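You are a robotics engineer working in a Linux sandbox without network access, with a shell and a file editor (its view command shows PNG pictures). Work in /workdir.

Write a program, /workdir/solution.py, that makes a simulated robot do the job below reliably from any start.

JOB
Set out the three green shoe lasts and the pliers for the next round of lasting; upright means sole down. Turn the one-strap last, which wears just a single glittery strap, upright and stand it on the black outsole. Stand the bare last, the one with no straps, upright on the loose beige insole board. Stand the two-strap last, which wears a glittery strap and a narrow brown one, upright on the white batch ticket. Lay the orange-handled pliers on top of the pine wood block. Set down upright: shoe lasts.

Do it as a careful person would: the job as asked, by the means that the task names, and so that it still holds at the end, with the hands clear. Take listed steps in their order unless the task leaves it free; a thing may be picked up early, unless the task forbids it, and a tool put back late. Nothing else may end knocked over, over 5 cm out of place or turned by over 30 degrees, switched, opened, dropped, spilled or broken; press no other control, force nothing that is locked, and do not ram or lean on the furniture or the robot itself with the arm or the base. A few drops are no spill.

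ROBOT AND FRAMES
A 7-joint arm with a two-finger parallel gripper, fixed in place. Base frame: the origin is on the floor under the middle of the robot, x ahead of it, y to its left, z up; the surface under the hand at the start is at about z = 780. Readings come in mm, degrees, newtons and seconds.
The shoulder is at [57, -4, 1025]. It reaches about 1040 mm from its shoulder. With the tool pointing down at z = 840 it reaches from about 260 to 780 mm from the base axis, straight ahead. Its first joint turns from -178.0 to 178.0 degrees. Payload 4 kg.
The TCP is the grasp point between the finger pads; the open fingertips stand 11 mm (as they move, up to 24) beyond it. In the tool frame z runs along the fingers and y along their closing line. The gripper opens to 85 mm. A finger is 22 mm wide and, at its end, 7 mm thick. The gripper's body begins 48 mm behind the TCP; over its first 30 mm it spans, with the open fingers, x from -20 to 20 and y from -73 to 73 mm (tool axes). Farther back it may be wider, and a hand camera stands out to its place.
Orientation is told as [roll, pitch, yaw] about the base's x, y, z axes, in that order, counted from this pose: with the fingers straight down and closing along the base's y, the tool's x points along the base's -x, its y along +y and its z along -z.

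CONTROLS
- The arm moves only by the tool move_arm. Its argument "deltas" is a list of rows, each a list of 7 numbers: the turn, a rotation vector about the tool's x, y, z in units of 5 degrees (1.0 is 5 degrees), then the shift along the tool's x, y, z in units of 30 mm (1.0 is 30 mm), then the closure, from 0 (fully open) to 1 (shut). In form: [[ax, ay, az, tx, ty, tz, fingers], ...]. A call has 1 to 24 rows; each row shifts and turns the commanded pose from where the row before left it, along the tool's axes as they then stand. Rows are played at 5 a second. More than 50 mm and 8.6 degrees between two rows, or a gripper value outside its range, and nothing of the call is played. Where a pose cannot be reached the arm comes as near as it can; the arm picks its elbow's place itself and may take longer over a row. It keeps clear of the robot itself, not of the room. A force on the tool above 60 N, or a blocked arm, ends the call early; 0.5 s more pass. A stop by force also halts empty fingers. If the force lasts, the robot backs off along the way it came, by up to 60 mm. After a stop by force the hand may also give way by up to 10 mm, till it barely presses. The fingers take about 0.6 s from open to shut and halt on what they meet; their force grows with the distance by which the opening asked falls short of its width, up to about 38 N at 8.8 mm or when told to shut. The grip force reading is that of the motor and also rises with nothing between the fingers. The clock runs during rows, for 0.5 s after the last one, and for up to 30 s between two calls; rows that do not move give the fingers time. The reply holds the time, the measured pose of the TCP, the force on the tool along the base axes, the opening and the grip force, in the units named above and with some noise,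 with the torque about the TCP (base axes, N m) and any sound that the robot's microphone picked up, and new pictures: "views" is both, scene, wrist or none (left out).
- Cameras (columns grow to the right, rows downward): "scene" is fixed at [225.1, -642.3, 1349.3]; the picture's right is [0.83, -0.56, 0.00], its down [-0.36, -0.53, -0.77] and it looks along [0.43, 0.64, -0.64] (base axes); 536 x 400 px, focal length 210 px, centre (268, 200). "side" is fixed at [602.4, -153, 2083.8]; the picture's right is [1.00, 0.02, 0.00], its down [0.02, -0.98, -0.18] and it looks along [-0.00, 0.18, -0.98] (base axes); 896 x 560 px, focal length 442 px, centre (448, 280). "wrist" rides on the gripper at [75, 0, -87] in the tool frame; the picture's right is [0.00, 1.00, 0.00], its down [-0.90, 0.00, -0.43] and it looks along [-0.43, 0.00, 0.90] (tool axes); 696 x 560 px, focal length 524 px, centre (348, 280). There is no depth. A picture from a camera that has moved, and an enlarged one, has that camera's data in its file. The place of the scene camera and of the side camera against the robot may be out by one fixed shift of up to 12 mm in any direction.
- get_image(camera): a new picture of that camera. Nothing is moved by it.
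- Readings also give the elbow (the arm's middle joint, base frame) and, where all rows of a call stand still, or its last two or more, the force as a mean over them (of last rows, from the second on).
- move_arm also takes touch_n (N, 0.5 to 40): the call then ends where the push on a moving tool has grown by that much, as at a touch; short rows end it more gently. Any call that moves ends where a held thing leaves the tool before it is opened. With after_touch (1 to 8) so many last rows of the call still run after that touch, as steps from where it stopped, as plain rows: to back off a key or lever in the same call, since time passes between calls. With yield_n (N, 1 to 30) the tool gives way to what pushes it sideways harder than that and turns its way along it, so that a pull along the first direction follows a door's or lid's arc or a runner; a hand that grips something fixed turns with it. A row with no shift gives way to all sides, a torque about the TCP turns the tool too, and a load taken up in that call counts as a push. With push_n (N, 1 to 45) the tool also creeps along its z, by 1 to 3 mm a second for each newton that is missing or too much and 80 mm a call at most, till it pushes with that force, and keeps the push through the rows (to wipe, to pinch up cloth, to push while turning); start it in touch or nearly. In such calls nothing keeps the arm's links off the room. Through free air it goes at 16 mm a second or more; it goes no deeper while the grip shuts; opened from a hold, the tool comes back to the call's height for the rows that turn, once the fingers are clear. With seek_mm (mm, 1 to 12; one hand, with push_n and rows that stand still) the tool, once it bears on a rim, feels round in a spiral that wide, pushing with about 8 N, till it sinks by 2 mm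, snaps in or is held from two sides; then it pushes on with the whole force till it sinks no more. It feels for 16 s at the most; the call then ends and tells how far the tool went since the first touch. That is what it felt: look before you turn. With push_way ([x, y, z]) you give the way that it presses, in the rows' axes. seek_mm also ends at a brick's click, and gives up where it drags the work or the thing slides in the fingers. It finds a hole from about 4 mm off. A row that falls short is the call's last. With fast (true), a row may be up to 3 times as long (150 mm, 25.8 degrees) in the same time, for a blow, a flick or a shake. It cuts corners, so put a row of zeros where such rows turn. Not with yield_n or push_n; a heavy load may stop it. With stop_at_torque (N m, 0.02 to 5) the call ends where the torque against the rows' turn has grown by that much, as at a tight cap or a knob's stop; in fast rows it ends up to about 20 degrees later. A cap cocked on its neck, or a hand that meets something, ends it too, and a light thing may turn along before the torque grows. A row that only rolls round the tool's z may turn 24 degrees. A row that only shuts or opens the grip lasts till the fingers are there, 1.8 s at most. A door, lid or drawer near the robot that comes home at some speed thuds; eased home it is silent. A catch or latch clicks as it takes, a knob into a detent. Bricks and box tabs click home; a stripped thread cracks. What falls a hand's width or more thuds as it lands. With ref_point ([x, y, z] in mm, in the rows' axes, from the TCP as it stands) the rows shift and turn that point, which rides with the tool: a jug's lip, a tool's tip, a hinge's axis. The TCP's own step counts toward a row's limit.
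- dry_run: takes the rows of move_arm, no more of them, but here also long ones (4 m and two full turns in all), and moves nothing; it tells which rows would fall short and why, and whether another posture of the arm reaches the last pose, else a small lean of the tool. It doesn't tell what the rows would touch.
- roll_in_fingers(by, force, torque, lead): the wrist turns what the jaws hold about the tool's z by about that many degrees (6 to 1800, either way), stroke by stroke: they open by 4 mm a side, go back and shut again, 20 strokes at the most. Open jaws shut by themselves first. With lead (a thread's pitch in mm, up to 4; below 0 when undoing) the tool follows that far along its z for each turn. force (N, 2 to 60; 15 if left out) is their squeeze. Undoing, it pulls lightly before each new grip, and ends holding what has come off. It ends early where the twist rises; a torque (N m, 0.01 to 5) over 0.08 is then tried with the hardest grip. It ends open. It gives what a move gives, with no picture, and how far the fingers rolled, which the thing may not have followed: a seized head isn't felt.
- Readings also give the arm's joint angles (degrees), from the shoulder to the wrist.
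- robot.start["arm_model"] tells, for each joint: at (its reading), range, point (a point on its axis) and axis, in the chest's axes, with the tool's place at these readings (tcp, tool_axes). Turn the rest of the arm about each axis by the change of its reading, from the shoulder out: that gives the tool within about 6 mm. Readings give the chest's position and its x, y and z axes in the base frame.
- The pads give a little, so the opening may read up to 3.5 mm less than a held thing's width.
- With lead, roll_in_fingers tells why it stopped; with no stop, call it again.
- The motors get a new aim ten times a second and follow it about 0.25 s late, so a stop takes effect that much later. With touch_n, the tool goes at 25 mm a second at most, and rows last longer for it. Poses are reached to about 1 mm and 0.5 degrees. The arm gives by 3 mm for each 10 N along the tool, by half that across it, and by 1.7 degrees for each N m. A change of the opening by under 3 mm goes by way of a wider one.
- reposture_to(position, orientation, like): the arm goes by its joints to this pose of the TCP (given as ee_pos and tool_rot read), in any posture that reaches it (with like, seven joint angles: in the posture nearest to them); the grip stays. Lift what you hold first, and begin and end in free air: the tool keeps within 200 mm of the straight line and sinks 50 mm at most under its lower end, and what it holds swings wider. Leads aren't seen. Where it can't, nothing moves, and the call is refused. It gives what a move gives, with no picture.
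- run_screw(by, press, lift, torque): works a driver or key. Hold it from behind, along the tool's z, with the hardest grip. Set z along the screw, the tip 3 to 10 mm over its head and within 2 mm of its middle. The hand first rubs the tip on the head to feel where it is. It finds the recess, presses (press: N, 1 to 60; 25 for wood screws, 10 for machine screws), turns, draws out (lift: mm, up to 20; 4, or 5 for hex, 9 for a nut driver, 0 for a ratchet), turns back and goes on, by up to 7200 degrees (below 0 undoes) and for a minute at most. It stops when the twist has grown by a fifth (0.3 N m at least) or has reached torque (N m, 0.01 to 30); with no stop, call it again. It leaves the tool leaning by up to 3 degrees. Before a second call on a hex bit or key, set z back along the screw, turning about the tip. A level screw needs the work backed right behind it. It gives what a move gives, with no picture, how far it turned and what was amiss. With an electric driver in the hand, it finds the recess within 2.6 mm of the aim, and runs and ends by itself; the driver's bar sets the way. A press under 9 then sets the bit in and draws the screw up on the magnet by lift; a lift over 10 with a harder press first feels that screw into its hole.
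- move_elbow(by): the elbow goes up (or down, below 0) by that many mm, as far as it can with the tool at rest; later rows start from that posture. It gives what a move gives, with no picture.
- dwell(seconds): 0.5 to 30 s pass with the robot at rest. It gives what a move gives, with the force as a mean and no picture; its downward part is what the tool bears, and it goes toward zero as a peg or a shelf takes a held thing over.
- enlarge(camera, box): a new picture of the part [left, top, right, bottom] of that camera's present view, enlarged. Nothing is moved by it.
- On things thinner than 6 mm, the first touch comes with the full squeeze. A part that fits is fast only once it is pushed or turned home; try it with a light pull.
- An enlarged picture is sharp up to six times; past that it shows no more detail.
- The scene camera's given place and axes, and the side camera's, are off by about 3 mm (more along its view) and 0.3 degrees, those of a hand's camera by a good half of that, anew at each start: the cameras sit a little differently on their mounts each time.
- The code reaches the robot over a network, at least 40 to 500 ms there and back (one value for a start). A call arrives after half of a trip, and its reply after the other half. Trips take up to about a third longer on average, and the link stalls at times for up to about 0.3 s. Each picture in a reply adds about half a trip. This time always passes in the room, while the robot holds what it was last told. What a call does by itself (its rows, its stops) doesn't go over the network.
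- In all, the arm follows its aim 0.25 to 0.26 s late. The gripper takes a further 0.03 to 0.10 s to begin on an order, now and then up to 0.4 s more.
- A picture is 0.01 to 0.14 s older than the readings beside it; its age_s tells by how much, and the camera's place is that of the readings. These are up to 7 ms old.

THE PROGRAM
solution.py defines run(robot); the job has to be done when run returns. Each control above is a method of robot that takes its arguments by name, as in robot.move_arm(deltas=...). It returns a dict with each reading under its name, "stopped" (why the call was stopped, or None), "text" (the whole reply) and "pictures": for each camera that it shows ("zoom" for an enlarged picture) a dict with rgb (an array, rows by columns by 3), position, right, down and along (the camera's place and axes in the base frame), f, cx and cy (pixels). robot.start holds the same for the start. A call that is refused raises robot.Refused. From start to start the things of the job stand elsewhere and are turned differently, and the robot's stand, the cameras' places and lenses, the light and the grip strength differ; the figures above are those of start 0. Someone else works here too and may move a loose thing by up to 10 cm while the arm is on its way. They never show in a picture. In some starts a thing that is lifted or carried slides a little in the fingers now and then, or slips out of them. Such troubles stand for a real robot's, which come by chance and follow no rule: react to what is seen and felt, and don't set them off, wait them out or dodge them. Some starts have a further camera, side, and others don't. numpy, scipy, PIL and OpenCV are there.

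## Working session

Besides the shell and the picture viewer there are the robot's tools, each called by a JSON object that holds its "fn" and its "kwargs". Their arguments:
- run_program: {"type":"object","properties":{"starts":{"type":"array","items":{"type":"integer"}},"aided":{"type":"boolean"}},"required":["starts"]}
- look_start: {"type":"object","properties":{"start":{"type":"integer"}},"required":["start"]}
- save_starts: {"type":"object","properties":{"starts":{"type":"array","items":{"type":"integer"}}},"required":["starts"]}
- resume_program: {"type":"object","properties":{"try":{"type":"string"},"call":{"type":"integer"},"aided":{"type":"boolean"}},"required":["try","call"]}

Start 0 reads:
time_s: 0.0
ee_pos: [483.8, 63.4, 1064.7]
tool_rot: [0.0, -0.1, -0.1]
ft_force: [0.2, 0.4, 0.2]
wrist_torque: [0.03, 0.01, 0.03]
finger_gap: 85.2
finger_force: 0.1
joint angles: [-34.4, 33.2, -74.5, 82.1, 31.9, 88.2, 141.7]
elbow: [238.4, -135.4, 1379.9]
chest position: [-0.0, -0.0, 1024.8]
chest axes: [[1.0, -0.0002, 0.0], [0.0002, 1.0, 0.0], [0.0, 0.0, 1.0]]
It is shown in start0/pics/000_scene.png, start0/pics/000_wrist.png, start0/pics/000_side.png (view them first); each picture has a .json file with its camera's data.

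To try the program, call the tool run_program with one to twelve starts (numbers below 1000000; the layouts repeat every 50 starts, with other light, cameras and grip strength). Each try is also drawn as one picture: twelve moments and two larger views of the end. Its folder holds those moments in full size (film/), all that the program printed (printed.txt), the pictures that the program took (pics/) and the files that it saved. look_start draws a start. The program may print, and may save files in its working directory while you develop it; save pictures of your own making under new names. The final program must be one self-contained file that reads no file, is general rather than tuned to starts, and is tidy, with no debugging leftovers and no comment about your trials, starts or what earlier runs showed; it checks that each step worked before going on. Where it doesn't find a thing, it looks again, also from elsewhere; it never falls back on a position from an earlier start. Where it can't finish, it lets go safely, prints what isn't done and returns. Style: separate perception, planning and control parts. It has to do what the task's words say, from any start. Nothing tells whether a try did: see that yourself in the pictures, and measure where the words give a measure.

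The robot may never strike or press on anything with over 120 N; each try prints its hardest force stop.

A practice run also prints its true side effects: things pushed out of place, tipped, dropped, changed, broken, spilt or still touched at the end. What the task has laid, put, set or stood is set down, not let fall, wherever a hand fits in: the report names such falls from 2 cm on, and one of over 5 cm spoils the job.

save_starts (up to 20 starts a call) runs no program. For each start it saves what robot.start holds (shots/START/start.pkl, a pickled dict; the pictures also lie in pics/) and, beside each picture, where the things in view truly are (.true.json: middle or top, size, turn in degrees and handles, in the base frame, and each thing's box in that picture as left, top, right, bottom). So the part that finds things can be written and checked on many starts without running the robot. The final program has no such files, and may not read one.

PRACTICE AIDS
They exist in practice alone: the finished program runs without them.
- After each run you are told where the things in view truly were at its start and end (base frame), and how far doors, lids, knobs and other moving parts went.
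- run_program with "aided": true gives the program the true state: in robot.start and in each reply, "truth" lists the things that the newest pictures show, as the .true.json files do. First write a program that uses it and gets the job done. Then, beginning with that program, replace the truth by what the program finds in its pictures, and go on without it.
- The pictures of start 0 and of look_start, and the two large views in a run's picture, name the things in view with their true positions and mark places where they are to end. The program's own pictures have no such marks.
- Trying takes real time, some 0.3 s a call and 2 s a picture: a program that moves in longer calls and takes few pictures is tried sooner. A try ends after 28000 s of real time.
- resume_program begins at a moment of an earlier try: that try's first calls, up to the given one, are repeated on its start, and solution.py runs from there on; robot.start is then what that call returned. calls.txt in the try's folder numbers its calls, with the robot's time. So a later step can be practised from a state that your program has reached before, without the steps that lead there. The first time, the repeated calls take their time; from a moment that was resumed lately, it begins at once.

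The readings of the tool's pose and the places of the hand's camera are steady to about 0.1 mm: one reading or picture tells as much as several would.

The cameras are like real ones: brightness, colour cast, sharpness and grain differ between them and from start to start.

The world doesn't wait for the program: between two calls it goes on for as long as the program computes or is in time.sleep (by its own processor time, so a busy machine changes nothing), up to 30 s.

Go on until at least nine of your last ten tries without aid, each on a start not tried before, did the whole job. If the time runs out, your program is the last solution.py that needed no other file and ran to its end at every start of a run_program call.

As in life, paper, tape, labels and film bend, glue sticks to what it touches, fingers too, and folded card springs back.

```bash
cd /workdir; ls -laR . | head -50; for f in start0/pics/*.json; do echo $f; cat $f; echo; done; nproc; free -g; python3 -V; pip list 2>/dev/null
```

```text
.:
total 16
drwxr-xr-x  4 agent agent 4096 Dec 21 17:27 .
drwxr-xr-x 22 root  root  4096 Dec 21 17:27 ..
drwxr-xr-x  2 agent agent 4096 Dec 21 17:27 pics
drwxr-xr-x  3 agent agent 4096 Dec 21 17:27 start0

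./pics:
total 8
drwxr-xr-x 2 agent agent 4096 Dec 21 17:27 .
drwxr-xr-x 4 agent agent 4096 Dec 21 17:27 ..

./start0:
total 12
drwxr-xr-x 3 agent agent 4096 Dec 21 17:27 .
drwxr-xr-x 4 agent agent 4096 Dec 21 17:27 ..
drwxr-xr-x 2 agent agent 4096 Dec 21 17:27 pics

./start0/pics:
total 1376
drwxr-xr-x 2 agent agent   4096 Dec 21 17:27 .
drwxr-xr-x 3 agent agent   4096 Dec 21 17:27 ..
-rw-r--r-- 1 agent agent    196 Jan  1  1970 000_scene.json
-rw-r--r-- 1 agent agent 322324 Jan  1  1970 000_scene.png
-rw-r--r-- 1 agent agent    196 Jan  1  1970 000_side.json
-rw-r--r-- 1 agent agent 644551 Jan  1  1970 000_side.png
-rw-r--r-- 1 agent agent    192 Jan  1  1970 000_wrist.json
-rw-r--r-- 1 agent agent 414420 Jan  1  1970 000_wrist.png
start0/pics/000_scene.json
{"position": [225.1, -642.3, 1349.3], "right": [0.8316, -0.5554, 0.0], "down": [-0.3568, -0.5342, -0.7664], "along": [0.4256, 0.6373, -0.6424], "f": 209.5, "cx": 268.0, "cy": 200.0, "age_s": 0.13}
start0/pics/000_side.json
{"position": [602.4, -153.0, 2083.8], "right": [0.9998, 0.0198, 0.0], "down": [0.0195, -0.9842, -0.1759], "along": [-0.0035, 0.1759, -0.9844], "f": 441.5, "cx": 448.0, "cy": 280.0, "age_s": 0.122}
start0/pics/000_wrist.json
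{"position": [408.3, 63.0, 1152.3], "right": [0.0026, 1.0, -0.0006], "down": [0.9014, -0.0021, 0.433], "along": [0.433, -0.0017, -0.9014], "f": 524.5, "cx": 348.0, "cy": 280.0, "age_s": 0.111}
2
               total        used        free      shared  buff/cache   available
Mem:               3           0           3           0           0           3
Swap:              0           0           0
Python 3.13.15
```

View /workdir/start0/pics/000_scene.png

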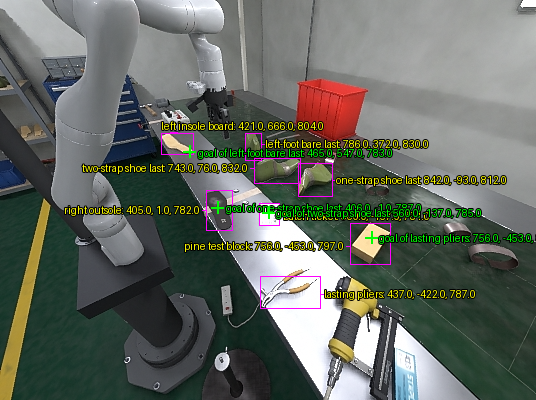

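View /workdir/start0/pics/000_wrist.png

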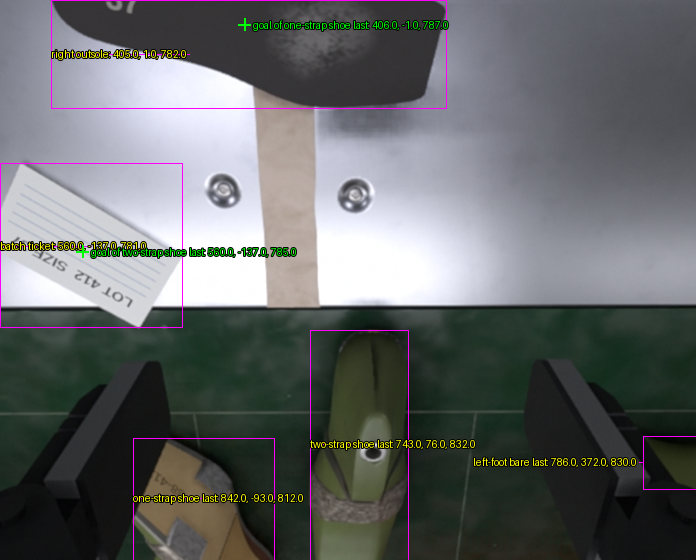

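View /workdir/start0/pics/000_side.png

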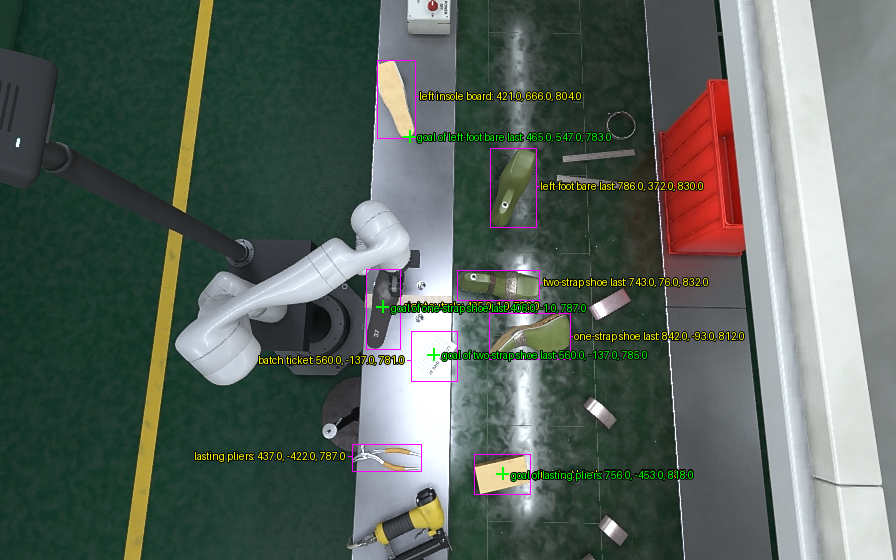

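{"fn": "save_starts", "kwargs": {"starts": [0,1,2,3,4,5,6,7,8,9,10,11,12,13,14,15,16,17,18,19]}}

```text
shots/0: start.pkl, pics/000_scene.true.json, pics/000_wrist.true.json, pics/000_side.true.json
shots/1: start.pkl, pics/000_scene.true.json, pics/000_wrist.true.json, pics/000_side.true.json
shots/2: start.pkl, pics/000_scene.true.json, pics/000_wrist.true.json, pics/000_side.true.json
shots/3: start.pkl, pics/000_scene.true.json, pics/000_wrist.true.json, pics/000_side.true.json
shots/4: start.pkl, pics/000_scene.true.json, pics/000_wrist.true.json, pics/000_side.true.json
shots/5: start.pkl, pics/000_scene.true.json, pics/000_wrist.true.json, pics/000_side.true.json
shots/6: start.pkl, pics/000_scene.true.json, pics/000_wrist.true.json, pics/000_side.true.json
shots/7: start.pkl, pics/000_scene.true.json, pics/000_wrist.true.json, pics/000_side.true.json
shots/8: start.pkl, pics/000_scene.true.json, pics/000_wrist.true.json, pics/000_side.true.json
shots/9: start.pkl, pics/000_scene.true.json, pics/000_wrist.true.json, pics/000_side.true.json
shots/10: start.pkl, pics/000_scene.true.json, pics/000_wrist.true.json, pics/000_side.true.json
shots/11: start.pkl, pics/000_scene.true.json, pics/000_wrist.true.json, pics/000_side.true.json
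shots/12: start.pkl, pics/000_scene.true.json, pics/000_wrist.true.json, pics/000_side.true.json
shots/13: start.pkl, pics/000_scene.true.json, pics/000_wrist.true.json, pics/000_side.true.json
shots/14: start.pkl, pics/000_scene.true.json, pics/000_wrist.true.json, pics/000_side.true.json
shots/15: start.pkl, pics/000_scene.true.json, pics/000_wrist.true.json, pics/000_side.true.json
shots/16: start.pkl, pics/000_scene.true.json, pics/000_wrist.true.json, pics/000_side.true.json
shots/17: start.pkl, pics/000_scene.true.json, pics/000_wrist.true.json, pics/000_side.true.json
shots/18: start.pkl, pics/000_scene.true.json, pics/000_wrist.true.json, pics/000_side.true.json
shots/19: start.pkl, pics/000_scene.true.json, pics/000_wrist.true.json, pics/000_side.true.json
```

```bash
cd /workdir; ls -R shots | head -40; python3 -c "
import numpy, scipy, cv2, PIL
print(numpy.__version__, scipy.__version__, cv2.__version__, PIL.__version__)
"; python3 -c "import matplotlib; print(matplotlib.__version__)"; python3 -c "import sklearn"; python3 -c "import torch"; python3 -c "import numba"; which gcc g++ cc
```

```text
shots:
0
1
10
11
12
13
14
15
16
17
18
19
2
3
4
5
6
7
8
9

shots/0:
pics
start.pkl

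shots/0/pics:
000_scene.json
000_scene.png
000_scene.true.json
000_side.json
000_side.png
000_side.true.json
000_wrist.json
000_wrist.png
000_wrist.true.json

shots/1:
pics
start.pkl
2.3.5 1.16.1 4.12.0 12.3.0
Traceback (most recent call last):
  File "<string>", line 1, in <module>
    import matplotlib; print(matplotlib.__version__)
    ^^^^^^^^^^^^^^^^^
ModuleNotFoundError: No module named 'matplotlib'
Traceback (most recent call last):
  File "<string>", line 1, in <module>
    import sklearn
ModuleNotFoundError: No module named 'sklearn'
Traceback (most recent call last):
  File "<string>", line 1, in <module>
    import torch
ModuleNotFoundError: No module named 'torch'
Traceback (most recent call last):
  File "<string>", line 1, in <module>
    import numba
ModuleNotFoundError: No module named 'numba'
which: no gcc in (/usr/local/sbin:/usr/local/bin:/usr/sbin:/usr/bin:/sbin:/bin)
which: no g++ in (/usr/local/sbin:/usr/local/bin:/usr/sbin:/usr/bin:/sbin:/bin)
which: no cc in (/usr/local/sbin:/usr/local/bin:/usr/sbin:/usr/bin:/sbin:/bin)
```

{"fn": "save_starts", "kwargs": {"starts": [20,21,22,23,24,25,26,27,28,29]}}

```text
shots/20: start.pkl, pics/000_scene.true.json, pics/000_wrist.true.json, pics/000_side.true.json
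shots/21: start.pkl, pics/000_scene.true.json, pics/000_wrist.true.json, pics/000_side.true.json
shots/22: start.pkl, pics/000_scene.true.json, pics/000_wrist.true.json, pics/000_side.true.json
shots/23: start.pkl, pics/000_scene.true.json, pics/000_wrist.true.json, pics/000_side.true.json
shots/24: start.pkl, pics/000_scene.true.json, pics/000_wrist.true.json, pics/000_side.true.json
shots/25: start.pkl, pics/000_scene.true.json, pics/000_wrist.true.json, pics/000_side.true.json
shots/26: start.pkl, pics/000_scene.true.json, pics/000_wrist.true.json, pics/000_side.true.json
shots/27: start.pkl, pics/000_scene.true.json, pics/000_wrist.true.json, pics/000_side.true.json
shots/28: start.pkl, pics/000_scene.true.json, pics/000_wrist.true.json, pics/000_side.true.json
shots/29: start.pkl, pics/000_scene.true.json, pics/000_wrist.true.json, pics/000_side.true.json
```

```bash
cd /workdir; cat shots/0/pics/000_side.true.json; echo; python3 -c "
import pickle,pprint
d=pickle.load(open('shots/0/start.pkl','rb'))
for k,v in d.items():
    if k=='pictures':
        for c,p in v.items(): print(c,{a:(b if a!='rgb' else b.shape) for a,b in p.items()})
    else: print(k, repr(v))
"
```

```text
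{"time_s": 0.0, "things": [{"name": "one-strap shoe last", "centre": [842.0, -93.0, 812.0], "size": [243.0, 88.0, 103.0], "yaw": -161.0, "tilt": 103, "foot_top_z": [744.0, 879.0], "box": [489, 313, 570, 359]}, {"name": "right outsole", "centre": [405.0, 1.0, 782.0], "size": [243.0, 82.0, 4.0], "yaw": 78.0, "tilt": 0, "foot_top_z": [780.0, 784.0], "box": [366, 269, 400, 349]}, {"name": "left-foot bare last", "centre": [786.0, 372.0, 830.0], "size": [249.0, 90.0, 100.0], "yaw": 70.0, "tilt": 0, "foot_top_z": [780.0, 880.0], "box": [490, 148, 536, 227]}, {"name": "left insole board", "centre": [421.0, 666.0, 804.0], "size": [245.0, 82.0, 49.0], "yaw": 111.0, "tilt": 0, "foot_top_z": [779.0, 829.0], "box": [377, 60, 415, 138]}, {"name": "two-strap shoe last", "centre": [743.0, 76.0, 832.0], "size": [236.0, 87.0, 103.0], "yaw": -3.0, "tilt": 0, "foot_top_z": [780.0, 883.0], "box": [457, 270, 539, 300]}, {"name": "batch ticket", "centre": [560.0, -137.0, 781.0], "size": [127.0, 76.0, 2.0], "yaw": -125.0, "tilt": 0, "foot_top_z": [780.0, 782.0], "box": [411, 331, 457, 381]}, {"name": "lasting pliers", "centre": [437.0, -422.0, 787.0], "size": [192.0, 57.0, 14.0], "yaw": -6.0, "tilt": 0, "foot_top_z": [780.0, 794.0], "box": [352, 444, 421, 471]}, {"name": "pine test block", "centre": [756.0, -453.0, 797.0], "size": [140.0, 70.0, 35.0], "yaw": 13.0, "tilt": 0, "foot_top_z": [780.0, 815.0], "box": [474, 454, 530, 494]}]}
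stopped None
text 'time_s: 0.0\nee_pos: [483.8, 63.4, 1064.7]\ntool_rot: [0.0, -0.1, -0.1]\nft_force: [0.2, 0.4, 0.2]\nwrist_torque: [0.03, 0.01, 0.03]\nfinger_gap: 85.2\nfinger_force: 0.1\njoint angles: [-34.4, 33.2, -74.5, 82.1, 31.9, 88.2, 141.7]\nelbow: [238.4, -135.4, 1379.9]\nchest position: [-0.0, -0.0, 1024.8]\nchest axes: [[1.0, -0.0002, 0.0], [0.0002, 1.0, 0.0], [0.0, 0.0, 1.0]]'
time_s 0.0
ee_pos [483.8, 63.4, 1064.7]
tool_rot [0.0, -0.1, -0.1]
ft_force [0.2, 0.4, 0.2]
wrist_torque [0.03, 0.01, 0.03]
finger_gap 85.2
finger_force 0.1
joint angles [-34.4, 33.2, -74.5, 82.1, 31.9, 88.2, 141.7]
elbow [238.4, -135.4, 1379.9]
chest position [-0.0, -0.0, 1024.8]
chest axes [[1.0, -0.0002, 0.0], [0.0002, 1.0, 0.0], [0.0, 0.0, 1.0]]
scene {'position': array([ 225.1, -642.3, 1349.3]), 'right': array([ 0.8316, -0.5554,  0.    ]), 'down': array([-0.3568, -0.5342, -0.7664]), 'along': array([ 0.4256,  0.6373, -0.6424]), 'f': 209.5, 'cx': 268.0, 'cy': 200.0, 'age_s': 0.13, 'rgb': (400, 536, 3)}
wrist {'position': array([ 408.3,   63. , 1152.3]), 'right': array([ 2.6e-03,  1.0e+00, -6.0e-04]), 'down': array([ 0.9014, -0.0021,  0.433 ]), 'along': array([ 0.433 , -0.0017, -0.9014]), 'f': 524.5, 'cx': 348.0, 'cy': 280.0, 'age_s': 0.111, 'rgb': (560, 696, 3)}
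side {'position': array([ 602.4, -153. , 2083.8]), 'right': array([0.9998, 0.0198, 0.    ]), 'down': array([ 0.0195, -0.9842, -0.1759]), 'along': array([-0.0035,  0.1759, -0.9844]), 'f': 441.5, 'cx': 448.0, 'cy': 280.0, 'age_s': 0.122, 'rgb': (560, 896, 3)}
arm_model {'at': [-34.43, 33.22, -74.51, 82.08, 31.94, 88.23, 141.65], 'range': [[-175.0, 175.0], [-126.0, 126.0], [-175.0, 175.0], [2.0, 145.0], [-175.0, 175.0], [-117.0, 117.0], [-175.0, 175.0]], 'point': [[60.0, 0.0, -128.4], [57.0, -4.4, 0.0], [148.4, -74.9, 176.0], [240.2, -135.7, 355.3], [400.5, -2.3, 352.5], [483.5, 63.5, 349.4], [483.6, 63.6, 181.9]], 'axis': [[0.0, 0.0, 1.0], [0.5654, 0.8248, 0.0], [-0.4519, 0.3098, -0.8365], [-0.5139, 0.6761, 0.528], [-0.7845, -0.6195, 0.0297], [-0.6198, 0.7848, -0.001], [-0.0016, 0.0, 1.0]], 'slides': [False, False, False, False, False, False, False], 'tcp': [483.8, 63.6, 39.9], 'tool_axes': [[-1.0, 0.0009, -0.0016], [0.0009, 1.0, 0.0], [0.0016, 0.0, -1.0]]}
```

View /workdir/shots/0/pics/000_side.png

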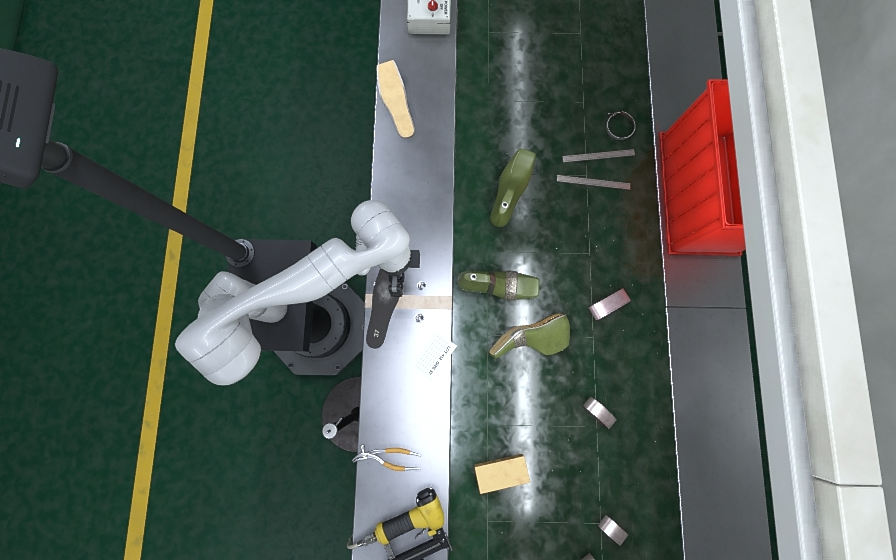

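```bash
cd /workdir; mkdir -p tmp; cat > lib_dev.py <<'E'
import pickle, json, glob, os, numpy as np, cv2
def start(n): return pickle.load(open(f'/workdir/shots/{n}/start.pkl','rb'))
def truth(n):
    out={}
    for f in glob.glob(f'/workdir/shots/{n}/pics/*.true.json'):
        for t in json.load(open(f))['things']: out[t['name']]=t
    return out
def save(name,rgb): cv2.imwrite(name,cv2.cvtColor(np.ascontiguousarray(rgb),cv2.COLOR_RGB2BGR))
def load(name): return cv2.cvtColor(cv2.imread(name),cv2.COLOR_BGR2RGB)
def montage(ims,cols):
    h=max(i.shape[0] for i in ims); w=max(i.shape[1] for i in ims)
    rows=(len(ims)+cols-1)//cols
    M=np.zeros((rows*h,cols*w,3),np.uint8)
    for k,i in enumerate(ims):
        if i.ndim==2: i=np.dstack([i]*3)
        M[k//cols*h:k//cols*h+i.shape[0],k%cols*w:k%cols*w+i.shape[1]]=i
    return M
E
python3 -c "
from lib_dev import *
names=['one-strap shoe last','left-foot bare last','two-strap shoe last','right outsole','left insole board','batch ticket','lasting pliers','pine test block']
T=[truth(n) for n in range(30)]
allnames=set()
for t in T: allnames|=set(t)
print(allnames)
for nm in names:
    print(nm)
    print(' | '.join('%d:%d,%d,%d y%d t%d'%(n,*t[nm]['centre'],t[nm]['yaw'],t[nm]['tilt']) if nm in t else '%d:-'%n for n,t in enumerate(T)))
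    print(set(tuple(t[nm]['size']) for t in T if nm in t))
ims=[]
for n in range(30):
    s=start(n); p=s['pictures']
    print(n,list(p),s['ee_pos'],s['chest position'],[round(p[c]['f']) for c in p],p['scene']['position'], p['side']['position'] if 'side' in p else None)
    if n<12: ims.append(p['side']['rgb'][:,280:760])
save('tmp/m.png',montage(ims,4))
"
```

```text
{'batch ticket', 'pine test block', 'staple carton', 'air stapler', 'lasting pliers', 'magazine cover', 'stapler trigger', 'one-strap shoe last', 'left insole board', 'pliers handle', 'air coupler', 'safety foot', 'right outsole', 'two-strap shoe last', 'left-foot bare last'}
one-strap shoe last
0:842,-93,812 y-161 t103 | 1:696,424,812 y-116 t103 | 2:731,389,812 y-116 t103 | 3:731,389,812 y-116 t103 | 4:842,7,812 y-161 t103 | 5:792,-243,812 y-161 t103 | 6:742,-293,812 y-161 t103 | 7:731,389,812 y-116 t103 | 8:766,424,812 y-116 t103 | 9:766,353,812 y-116 t103 | 10:731,389,812 y-116 t103 | 11:731,389,812 y-116 t103 | 12:696,424,812 y-116 t103 | 13:601,-590,812 y154 t103 | 14:696,424,812 y-116 t103 | 15:842,7,812 y-161 t103 | 16:842,107,812 y-161 t103 | 17:696,424,812 y-116 t103 | 18:671,-519,812 y154 t103 | 19:731,388,812 y-116 t103 | 20:660,530,812 y-116 t103 | 21:731,389,812 y-116 t103 | 22:731,459,812 y-116 t103 | 23:842,7,812 y-161 t103 | 24:731,389,812 y-116 t103 | 25:696,424,812 y-116 t103 | 26:842,107,812 y-161 t103 | 27:766,353,812 y-116 t103 | 28:660,530,812 y-116 t103 | 29:696,424,812 y-116 t103
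{(243.0, 88.0, 103.0)}
left-foot bare last
0:786,372,830 y70 t0 | 1:347,717,830 y0 t0 | 2:351,602,830 y117 t0 | 3:245,791,830 y113 t0 | 4:723,403,830 y73 t0 | 5:714,169,830 y123 t0 | 6:652,320,830 y100 t0 | 7:531,761,830 y30 t0 | 8:319,751,830 y126 t0 | 9:318,537,830 y135 t0 | 10:258,753,830 y128 t0 | 11:396,586,830 y-141 t0 | 12:334,679,830 y-12 t0 | 13:811,-224,830 y54 t0 | 14:-8,703,830 y142 t0 | 15:532,377,830 y-109 t0 | 16:532,411,830 y-89 t0 | 17:141,736,830 y126 t0 | 18:914,-208,830 y-63 t0 | 19:353,694,830 y161 t0 | 20:376,780,830 y17 t0 | 21:500,688,830 y57 t0 | 22:56,702,830 y133 t0 | 23:456,319,830 y-136 t0 | 24:426,523,830 y-37 t0 | 25:216,735,830 y155 t0 | 26:701,486,830 y-179 t0 | 27:379,643,830 y163 t0 | 28:243,825,830 y108 t0 | 29:227,759,830 y91 t0
{(249.0, 90.0, 100.0)}
two-strap shoe last
0:743,76,832 y-3 t0 | 1:573,537,832 y45 t0 | 2:517,431,832 y36 t0 | 3:542,438,832 y42 t0 | 4:743,176,832 y-3 t0 | 5:742,-72,832 y3 t0 | 6:668,-17,832 y66 t0 | 7:615,560,832 y63 t0 | 8:579,573,832 y41 t0 | 9:563,406,832 y34 t0 | 10:542,438,832 y42 t0 | 11:452,475,832 y43 t0 | 12:568,568,832 y37 t0 | 13:650,-401,832 y-48 t0 | 14:424,544,832 y-17 t0 | 15:756,231,832 y-40 t0 | 16:743,276,832 y-3 t0 | 17:588,572,832 y36 t0 | 18:754,-334,832 y-61 t0 | 19:583,575,832 y41 t0 | 20:471,580,832 y42 t0 | 21:488,475,832 y43 t0 | 22:390,713,832 y137 t0 | 23:767,212,832 y10 t0 | 24:330,312,832 y-49 t0 | 25:451,557,832 y-29 t0 | 26:743,276,832 y-3 t0 | 27:578,403,832 y42 t0 | 28:214,466,832 y-152 t0 | 29:456,503,832 y59 t0
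{(236.0, 87.0, 103.0)}
right outsole
0:405,1,782 y78 t0 | 1:471,145,782 y-137 t0 | 2:431,107,782 y111 t0 | 3:420,101,782 y146 t0 | 4:396,18,782 y-90 t0 | 5:346,-232,782 y-90 t0 | 6:313,-272,782 y-81 t0 | 7:400,143,782 y173 t0 | 8:444,117,782 y-45 t0 | 9:444,46,782 y-45 t0 | 10:451,134,782 y-48 t0 | 11:370,199,782 y124 t0 | 12:322,260,782 y47 t0 | 13:379,-231,782 y1 t0 | 14:382,195,782 y118 t0 | 15:417,31,782 y65 t0 | 16:459,148,782 y-10 t0 | 17:373,117,782 y-45 t0 | 18:502,-206,782 y-56 t0 | 19:407,137,782 y-66 t0 | 20:290,270,782 y-51 t0 | 21:398,136,782 y168 t0 | 22:409,152,782 y-45 t0 | 23:411,30,782 y104 t0 | 24:409,81,782 y-45 t0 | 25:373,117,782 y-45 t0 | 26:396,118,782 y-90 t0 | 27:372,107,782 y-46 t0 | 28:309,243,782 y-43 t0 | 29:356,197,782 y51 t0
{(243.0, 82.0, 4.0)}
left insole board
0:421,666,804 y111 t0 | 1:69,538,804 y-137 t0 | 2:184,356,804 y136 t0 | 3:159,423,804 y25 t0 | 4:484,645,804 y9 t0 | 5:422,331,804 y-71 t0 | 6:401,184,804 y42 t0 | 7:85,581,804 y-147 t0 | 8:138,558,804 y-10 t0 | 9:191,358,804 y-91 t0 | 10:131,360,804 y-49 t0 | 11:127,515,804 y159 t0 | 12:137,480,804 y-178 t0 | 13:637,-107,804 y-151 t0 | 14:187,423,804 y-89 t0 | 15:493,663,804 y69 t0 | 16:703,676,804 y35 t0 | 17:173,389,804 y48 t0 | 18:899,218,804 y-13 t0 | 19:111,548,804 y97 t0 | 20:52,677,804 y-100 t0 | 21:180,446,804 y-88 t0 | 22:270,428,804 y43 t0 | 23:751,526,804 y23 t0 | 24:62,565,804 y-159 t0 | 25:5,591,804 y152 t0 | 26:455,618,804 y-100 t0 | 27:132,454,804 y-150 t0 | 28:48,604,804 y-95 t0 | 29:198,415,804 y-11 t0
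{(245.0, 82.0, 49.0)}
batch ticket
0:560,-137,781 y-125 t0 | 1:392,294,781 y-120 t0 | 2:584,173,781 y-45 t0 | 3:465,235,781 y-48 t0 | 4:527,112,781 y174 t0 | 5:471,-260,781 y61 t0 | 6:459,-308,781 y36 t0 | 7:584,173,781 y-45 t0 | 8:549,224,781 y-38 t0 | 9:464,204,781 y-36 t0 | 10:584,173,781 y-45 t0 | 11:551,116,781 y61 t0 | 12:460,120,781 y142 t0 | 13:385,-443,781 y-135 t0 | 14:549,208,781 y-45 t0 | 15:563,52,781 y-91 t0 | 16:517,34,781 y6 t0 | 17:437,235,781 y41 t0 | 18:422,-364,781 y143 t0 | 19:584,172,781 y-45 t0 | 20:351,407,781 y-89 t0 | 21:584,173,781 y-45 t0 | 22:481,238,781 y129 t0 | 23:567,-35,781 y-113 t0 | 24:548,137,781 y21 t0 | 25:455,224,781 y-84 t0 | 26:531,163,781 y136 t0 | 27:555,168,781 y107 t0 | 28:395,400,781 y96 t0 | 29:549,208,781 y-45 t0
{(127.0, 76.0, 2.0)}
lasting pliers
0:437,-422,787 y-6 t0 | 1:543,4,787 y-157 t0 | 2:698,-26,787 y-102 t0 | 3:615,-128,787 y135 t0 | 4:542,-146,787 y112 t0 | 5:444,-480,787 y-137 t0 | 6:350,-578,787 y22 t0 | 7:651,-57,787 y-63 t0 | 8:729,69,787 y-45 t0 | 9:729,-10,787 y128 t0 | 10:683,-88,787 y71 t0 | 11:621,-106,787 y129 t0 | 12:589,-71,787 y116 t0 | 13:130,-504,787 y48 t0 | 14:556,-61,787 y-60 t0 | 15:388,-222,787 y-92 t0 | 16:432,-112,787 y-123 t0 | 17:581,-52,787 y-91 t0 | 18:215,-442,787 y172 t0 | 19:641,-80,787 y38 t0 | 20:544,72,787 y-107 t0 | 21:608,13,787 y46 t0 | 22:632,76,787 y-33 t0 | 23:443,-219,787 y-42 t0 | 24:705,-6,787 y148 t0 | 25:668,53,787 y-64 t0 | 26:679,-113,787 y-43 t0 | 27:692,-30,787 y24 t0 | 28:528,68,787 y-135 t0 | 29:509,24,787 y19 t0
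{(192.0, 57.0, 14.0)}
pine test block
0:756,-453,797 y13 t0 | 1:704,-30,797 y-143 t0 | 2:892,214,797 y83 t0 | 3:678,36,797 y-69 t0 | 4:865,-266,797 y61 t0 | 5:621,-445,797 y48 t0 | 6:679,-492,797 y-114 t0 | 7:829,169,797 y-121 t0 | 8:1020,162,797 y5 t0 | 9:834,117,797 y-79 t0 | 10:946,210,797 y-102 t0 | 11:888,169,797 y-30 t0 | 12:758,132,797 y150 t0 | 13:292,-787,797 y-46 t0 | 14:759,164,797 y100 t0 | 15:853,-214,797 y-153 t0 | 16:869,-224,797 y17 t0 | 17:904,171,797 y-58 t0 | 18:480,-752,797 y-168 t0 | 19:880,205,797 y-179 t0 | 20:841,219,797 y-27 t0 | 21:865,159,797 y101 t0 | 22:820,262,797 y42 t0 | 23:766,-406,797 y130 t0 | 24:863,117,797 y-48 t0 | 25:751,194,797 y56 t0 | 26:885,-161,797 y-144 t0 | 27:801,137,797 y-160 t0 | 28:804,360,797 y-8 t0 | 29:739,141,797 y5 t0
{(140.0, 70.0, 35.0)}
0 ['scene', 'wrist', 'side'] [483.8, 63.4, 1064.7] [-0.0, -0.0, 1024.8] [210, 524, 442] [ 225.1 -642.3 1349.3] [ 602.4 -153.  2083.8]
1 ['scene', 'wrist', 'side'] [277.0, 254.6, 1139.2] [0.1, -0.1, 1024.9] [186, 524, 405] [ 397.8  497.4 1506. ] [ 406.5  225.7 1949.6]
2 ['scene', 'wrist', 'side'] [439.2, -136.8, 1133.8] [-0.0, -0.1, 1024.7] [189, 524, 558] [ 398.3  643.7 1507.5] [ 536.6  171.  1942.6]
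3 ['scene', 'wrist', 'side'] [503.9, 67.8, 1061.5] [-0.0, -0.1, 1024.9] [212, 524, 563] [  56.8  649.6 1507.1] [ 662.1  362.6 2334.6]
4 ['scene', 'wrist', 'side'] [461.4, -286.8, 1089.9] [0.1, -0.1, 1024.8] [216, 524, 493] [ 224.8  496.7 1506.6] [ 800.3   78.2 2039.7]
5 ['scene', 'wrist', 'side'] [431.1, 160.6, 1068.3] [-0.0, -0.1, 1024.9] [180, 524, 508] [ 404.4 -496.  1347.1] [ 729.3  -45.  2057. ]
6 ['scene', 'wrist', 'side'] [213.0, -407.3, 1076.6] [0.1, -0.1, 1024.7] [199, 524, 542] [ 398.5  493.7 1507.4] [ 738.2  113.1 1922.6]
7 ['scene', 'wrist', 'side'] [414.0, 200.1, 1095.0] [-0.1, -0.0, 1024.7] [196, 524, 575] [ 224.2  648.1 1506.5] [ 377.4  550.3 1965.6]
8 ['scene', 'wrist', 'side'] [454.0, -73.1, 1131.1] [0.1, 0.1, 1024.9] [180, 524, 620] [ 401.4  498.3 1505.7] [ 550.6  -42.5 2044.7]
9 ['scene', 'wrist', 'side'] [360.9, 284.9, 1036.5] [0.0, -0.2, 1024.7] [210, 524, 448] [ 402.6 -492.  1509. ] [ 539.2  324.8 1950. ]
10 ['scene', 'wrist', 'side'] [459.2, -28.3, 1084.9] [0.0, -0.2, 1024.9] [180, 524, 515] [  52.3  645.8 1506. ] [ 476.7  133.5 2046.2]
11 ['scene', 'wrist', 'side'] [432.1, 188.8, 1052.3] [0.1, -0.1, 1024.9] [264, 524, 665] [ 399.9  645.3 1506.5] [ 527.3  460.8 1957.3]
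12 ['scene', 'wrist', 'side'] [482.2, 250.9, 1067.7] [-0.0, -0.2, 1024.6] [243, 524, 521] [  55.2  498.7 1506.9] [ 443.5  202.1 1925.9]
13 ['scene', 'wrist', 'side'] [394.2, -236.4, 1105.6] [-0.0, 0.0, 1024.8] [205, 524, 655] [ 224.7 -502.8 1506.3] [ 582.5 -353.3 1951.3]
14 ['scene', 'wrist', 'side'] [370.8, 63.8, 1130.7] [0.1, -0.2, 1024.8] [180, 524, 482] [ 396.7  644.6 1507.3] [ 436.5  249.1 2015.6]
15 ['scene', 'wrist', 'side'] [377.6, -262.4, 1123.7] [0.1, -0.1, 1024.7] [227, 524, 637] [  54.5  643.9 1508.3] [ 324.4  226.6 2020. ]
16 ['scene', 'wrist', 'side'] [427.9, 168.3, 1041.4] [-0.2, -0.0, 1024.8] [251, 524, 457] [ 225.   642.  1349.7] [ 770.9  -49.2 1998.9]
17 ['scene', 'wrist', 'side'] [441.9, 126.8, 1074.4] [-0.1, 0.0, 1024.6] [242, 524, 457] [  55.5  649.2 1506.9] [ 393.5  399.8 2079.7]
18 ['scene', 'wrist', 'side'] [376.2, -11.0, 1139.8] [-0.1, 0.1, 1024.6] [193, 524, 446] [  58.2 -498.2 1349. ] [ 655.1  -91.1 2114. ]
19 ['scene', 'wrist', 'side'] [448.0, 104.3, 1061.4] [0.0, -0.1, 1024.9] [180, 524, 510] [ 399.1  647.1 1346. ] [ 535.3  405.4 1994. ]
20 ['scene', 'wrist', 'side'] [86.6, 366.1, 1118.1] [0.0, -0.2, 1024.8] [244, 524, 473] [ 398.7  646.  1505.8] [ 549.9   18.4 1921.2]
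21 ['scene', 'wrist', 'side'] [213.3, 310.2, 1130.3] [-0.2, -0.2, 1024.8] [259, 524, 504] [ 399.3  496.9 1506. ] [ 598.4  502.5 1927.7]
22 ['scene', 'wrist', 'side'] [207.9, 410.4, 1050.0] [-0.0, -0.0, 1024.8] [194, 524, 487] [ 399.2  497.3 1505.9] [ 515.   193.7 1947. ]
23 ['scene', 'wrist', 'side'] [457.0, -51.2, 1075.8] [-0.0, -0.2, 1024.7] [267, 524, 743] [  54.6  643.4 1508.7] [ 724.8   51.7 2022.6]
24 ['scene', 'wrist', 'side'] [269.5, 388.7, 1066.6] [0.2, -0.1, 1024.9] [180, 524, 657] [ 396.9  643.6 1507.9] [ 514.2  583.9 1946.2]
25 ['scene', 'wrist', 'side'] [246.9, 388.1, 1066.1] [-0.1, 0.0, 1024.6] [180, 524, 540] [ 396.1  647.  1506.6] [ 556.9  569.9 1947.5]
26 ['scene', 'wrist', 'side'] [459.0, -30.3, 1079.7] [-0.0, 0.1, 1025.0] [180, 524, 475] [ 226.1  498.7 1346.8] [ 566.6  424.4 2039.2]
27 ['scene', 'wrist', 'side'] [460.1, 2.8, 1092.8] [-0.0, -0.0, 1024.9] [180, 524, 405] [ 400.8  497.2 1505.4] [ 349.6  379.6 1897.8]
28 ['scene', 'wrist', 'side'] [104.2, 361.4, 1140.6] [0.1, -0.1, 1024.8] [217, 524, 498] [  51.9  646.  1506.3] [ 569.4  544.8 1970.2]
29 ['scene', 'wrist', 'side'] [518.0, -75.0, 1036.3] [-0.1, -0.1, 1024.8] [192, 524, 463] [  53.8  496.7 1506.7] [  38.2  323.9 1895.5]
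```

View /workdir/tmp/m.png

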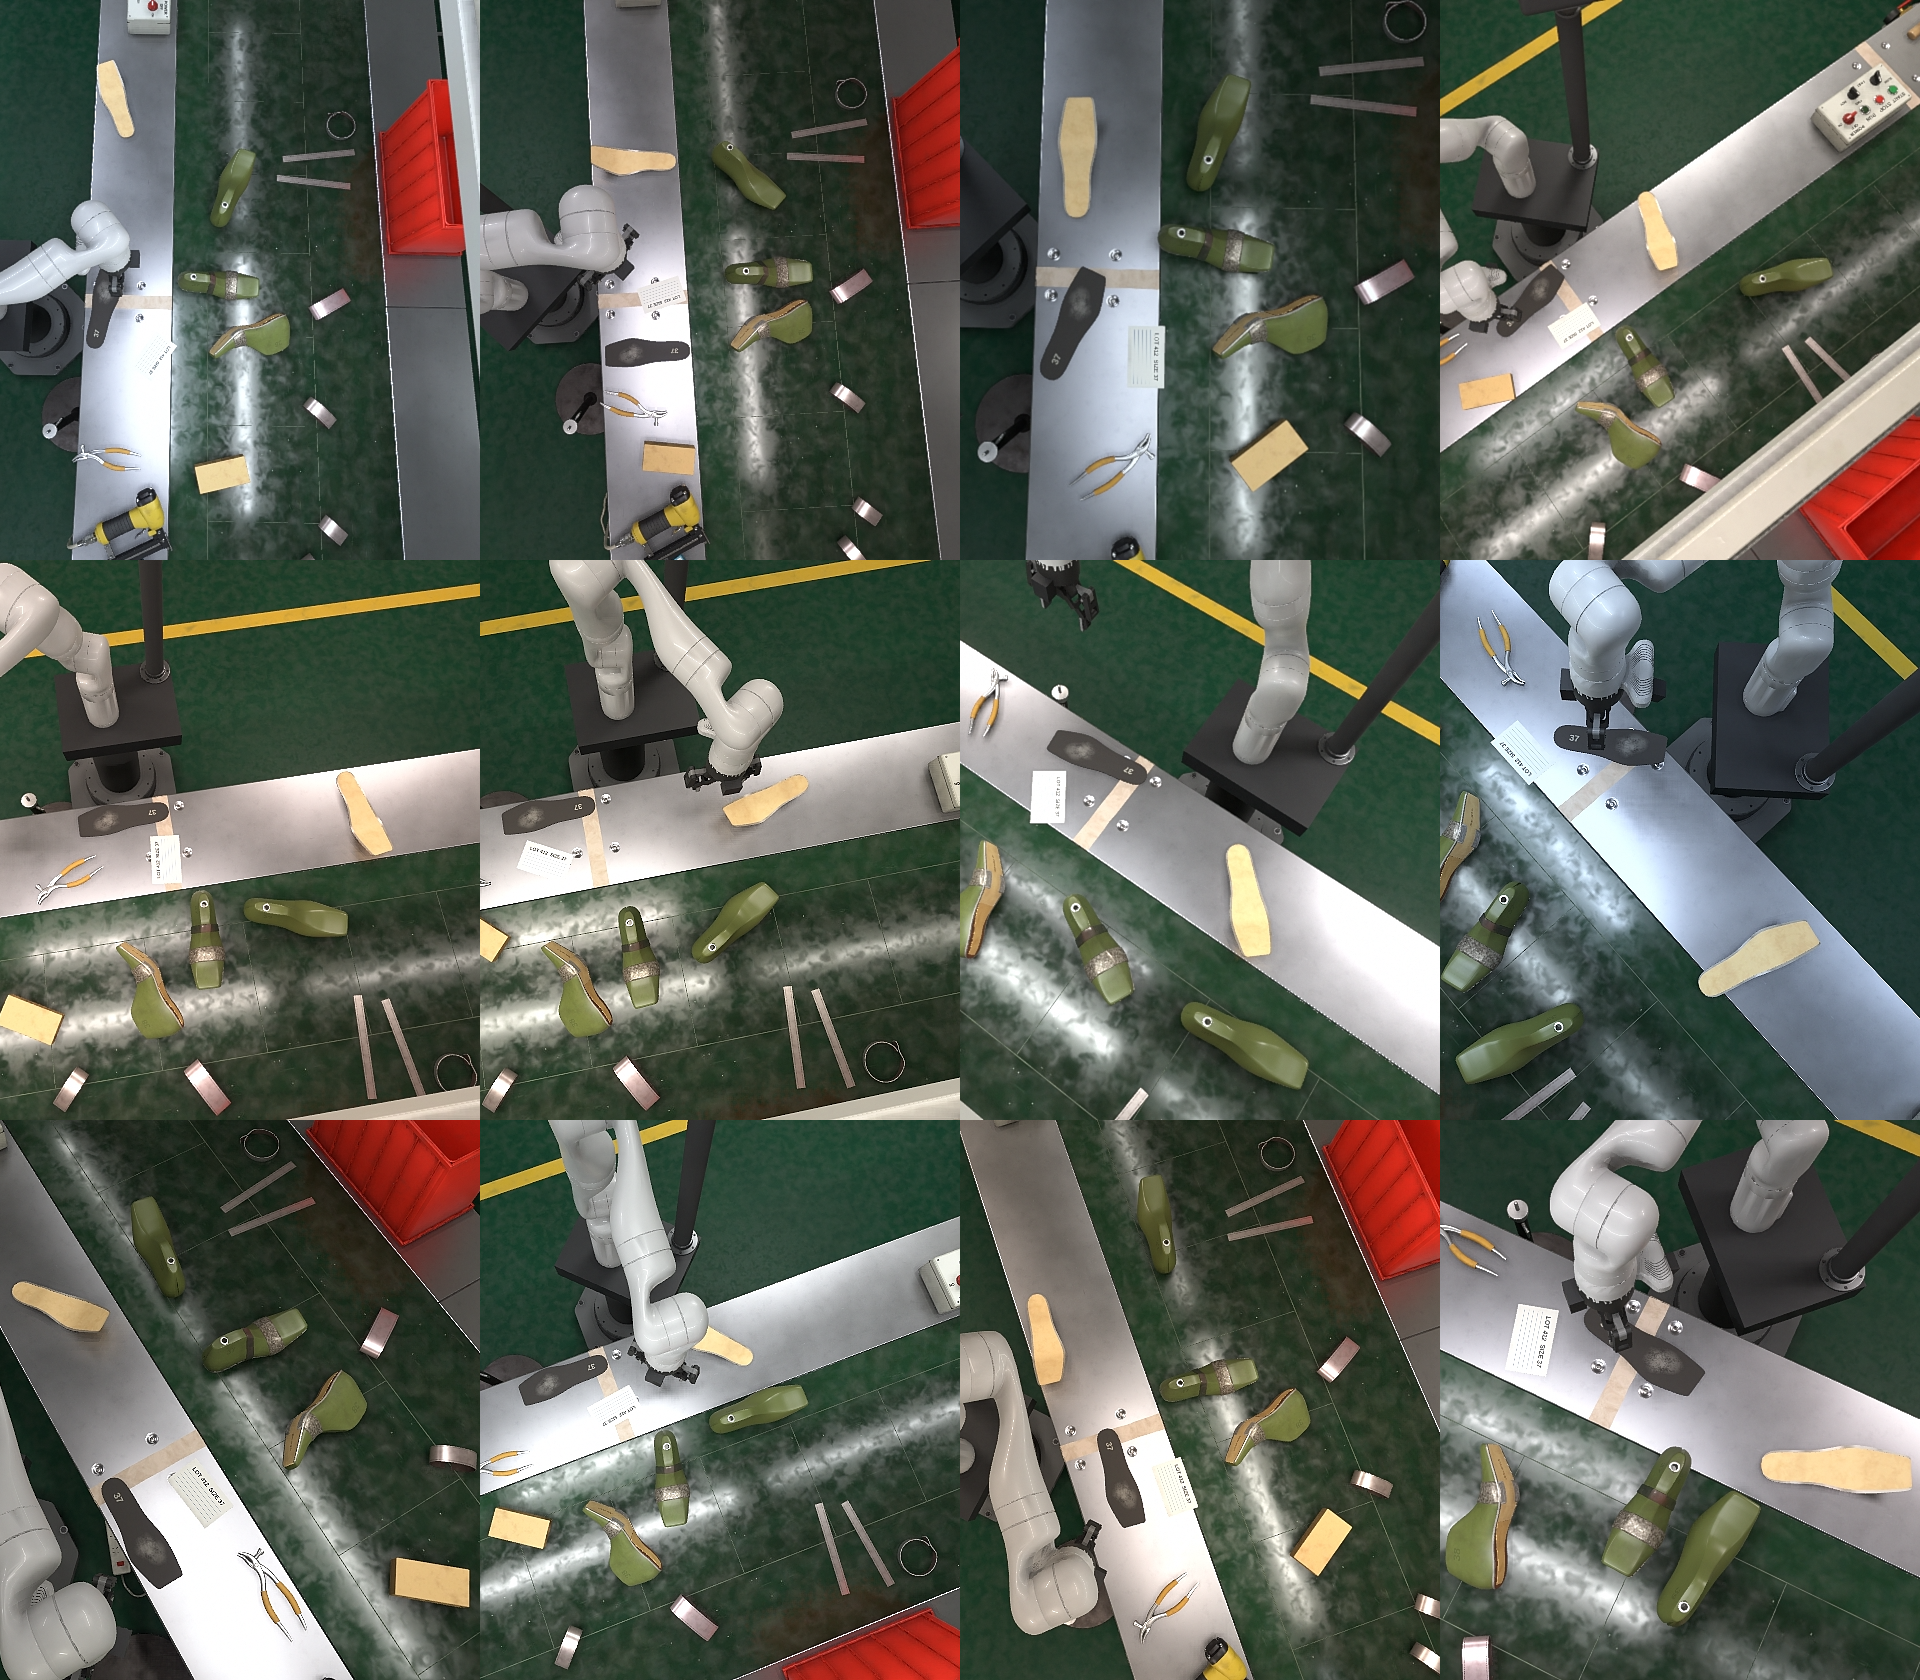

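```bash
cd /workdir; cat > solution.py <<'E'
import numpy as np, pickle, os, sys
from scipy.spatial.transform import Rotation as Rot
def proj(pic,P):
    d=np.asarray(P,float)-pic['position']
    z=d@pic['along']
    return np.stack([pic['cx']+pic['f']*(d@pic['right'])/z,pic['cy']+pic['f']*(d@pic['down'])/z],-1),z
def run(robot):
    print(os.getcwd(), os.listdir('.'), [a for a in dir(robot) if not a.startswith('_')])
    print(robot.start['truth'] if isinstance(robot.start['truth'],list) else type(robot.start['truth']))
    T={t['name']:t for t in robot.start['truth']}
    pic=robot.start['pictures']['scene']
    for n in ['one-strap shoe last','left-foot bare last','two-strap shoe last','left insole board','lasting pliers']:
        uv,z=proj(pic,T[n]['centre'])
        r=170*pic['f']/z
        box=[int(uv[0]-r),int(uv[1]-r*.75),int(uv[0]+r),int(uv[1]+r*.75)]
        try:
            o=robot.enlarge(camera='scene',box=box)
            print(o['text']); print({k:(v if k!='rgb' else v.shape) for k,v in o['pictures']['zoom'].items()})
        except robot.Refused as e: print('refused',e)
    o=robot.dry_run(deltas=[[0,0,0,-15,0,5,0]]); print(o)
    o=robot.move_arm(deltas=[[0,0,1.5,1,0,0,0]]*4); print({k:v for k,v in o.items() if k!='truth'})
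E
```

```text
(no output)
```

{"fn": "run_program", "kwargs": {"starts": [2], "aided": true}}

```text
start 2: the program ran to its end; ended at 6 s after 7 calls; force stops 0; side effects: none; picture: runs/003_start2/film.png
truly, at the start (base frame, mm): one-strap shoe last middle [731.0, 389.0, 812.0], turned -116.0 degrees; right outsole middle [431.0, 107.0, 782.0], turned 111.0 degrees; left-foot bare last middle [351.0, 602.0, 830.0], turned 117.0 degrees; left insole board middle [184.0, 356.0, 804.0], turned 136.0 degrees; two-strap shoe last middle [517.0, 431.0, 832.0], turned 36.0 degrees; batch ticket middle [584.0, 173.0, 781.0], turned -45.0 degrees; lasting pliers middle [698.0, -26.0, 787.0], turned -102.0 degrees; pine test block middle [892.0, 214.0, 797.0], turned 83.0 degrees
truly, at the end (base frame, mm): one-strap shoe last middle [731.0, 389.0, 812.0], turned -116.0 degrees; right outsole middle [431.0, 107.0, 782.0], turned 111.0 degrees; left-foot bare last middle [351.0, 602.0, 830.0], turned 117.0 degrees; left insole board middle [184.0, 356.0, 804.0], turned 136.0 degrees; two-strap shoe last middle [517.0, 431.0, 832.0], turned 36.0 degrees; batch ticket middle [584.0, 173.0, 781.0], turned -45.0 degrees; lasting pliers middle [698.0, -26.0, 787.0], turned -102.0 degrees; pine test block middle [892.0, 214.0, 797.0], turned 83.0 degrees
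36, 3)}
{'stopped': None, 'text': 'would fall short: row 1 (row 1: joint 4, 6 at its end (1 is at the shoulder); short by 193.0 mm and 0.0 degrees; no clear posture reaches the last pose from here)', 'would fall short': 'row 1 (row 1: joint 4, 6 at its end (1 is at the shoulder); short by 193.0 mm and 0.0 degrees; no clear posture reaches the last pose from here)', 'truth': [{'name': 'one-strap shoe last', 'centre': [731.0, 389.0, 812.0], 'size': [243.0, 88.0, 103.0], 'yaw': -116.0, 'tilt': 103, 'foot_top_z': [744.0, 879.0]}, {'name': 'right outsole', 'centre': [431.0, 107.0, 782.0], 'size': [243.0, 82.0, 4.0], 'yaw': 111.0, 'tilt': 0, 'foot_top_z': [780.0, 784.0]}, {'name': 'left-foot bare last', 'centre': [351.0, 602.0, 830.0], 'size': [249.0, 90.0, 100.0], 'yaw': 117.0, 'tilt': 0, 'foot_top_z': [780.0, 880.0]}, {'name': 'left insole board', 'centre': [184.0, 356.0, 804.0], 'size': [245.0, 82.0, 49.0], 'yaw': 136.0, 'tilt': 0, 'foot_top_z': [779.0, 829.0]}, {'name': 'two-strap shoe last', 'centre': [517.0, 431.0, 832.0], 'size': [236.0, 87.0, 103.0], 'yaw': 36.0, 'tilt': 0, 'foot_top_z': [780.0, 883.0]}, {'name': 'batch ticket', 'centre': [584.0, 173.0, 781.0], 'size': [127.0, 76.0, 2.0], 'yaw': -45.0, 'tilt': 0, 'foot_top_z': [780.0, 782.0]}, {'name': 'lasting pliers', 'centre': [698.0, -26.0, 787.0], 'size': [192.0, 57.0, 14.0], 'yaw': -102.0, 'tilt': 0, 'foot_top_z': [780.0, 794.0]}, {'name': 'pine test block', 'centre': [892.0, 214.0, 797.0], 'size': [140.0, 70.0, 35.0], 'yaw': 83.0, 'tilt': 0, 'foot_top_z': [780.0, 815.0]}], 'pictures': {}}
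{'stopped': None, 'text': "time_s: 6.3\nee_pos: [322.7, -113.8, 1133.0]\ntool_rot: [0.2, -0.5, -30.0]\nft_force: [0.9, 1.2, 1.4]\nwrist_torque: [0.01, 0.02, 0.02]\nfinger_gap: 85.2\nfinger_force: 0.0\njoint angles: [59.1, 27.3, 123.0, 96.0, -23.3, 98.6, -146.7]\nelbow: [176.3, 163.3, 1397.1]\njoints allow a turn about the tool's z of: [50.0, -350.0]\nchest position: [-0.0, -0.1, 1024.7]\nchest axes: [[1.0, 0.0, 0.0], [0.0, 1.0, 0.0], [0.0, 0.0, 1.0]]", 'time_s': 6.3, 'ee_pos': [322.7, -113.8, 1133.0], 'tool_rot': [0.2, -0.5, -30.0], 'ft_force': [0.9, 1.2, 1.4], 'wrist_torque': [0.01, 0.02, 0.02], 'finger_gap': 85.2, 'finger_force': 0.0, 'joint angles': [59.1, 27.3, 123.0, 96.0, -23.3, 98.6, -146.7], 'elbow': [176.3, 163.3, 1397.1], "joints allow a turn about the tool's z of": [50.0, -350.0], 'chest position': [-0.0, -0.1, 1024.7], 'chest axes': [[1.0, 0.0, 0.0], [0.0, 1.0, 0.0], [0.0, 0.0, 1.0]], 'pictures': {}}
```

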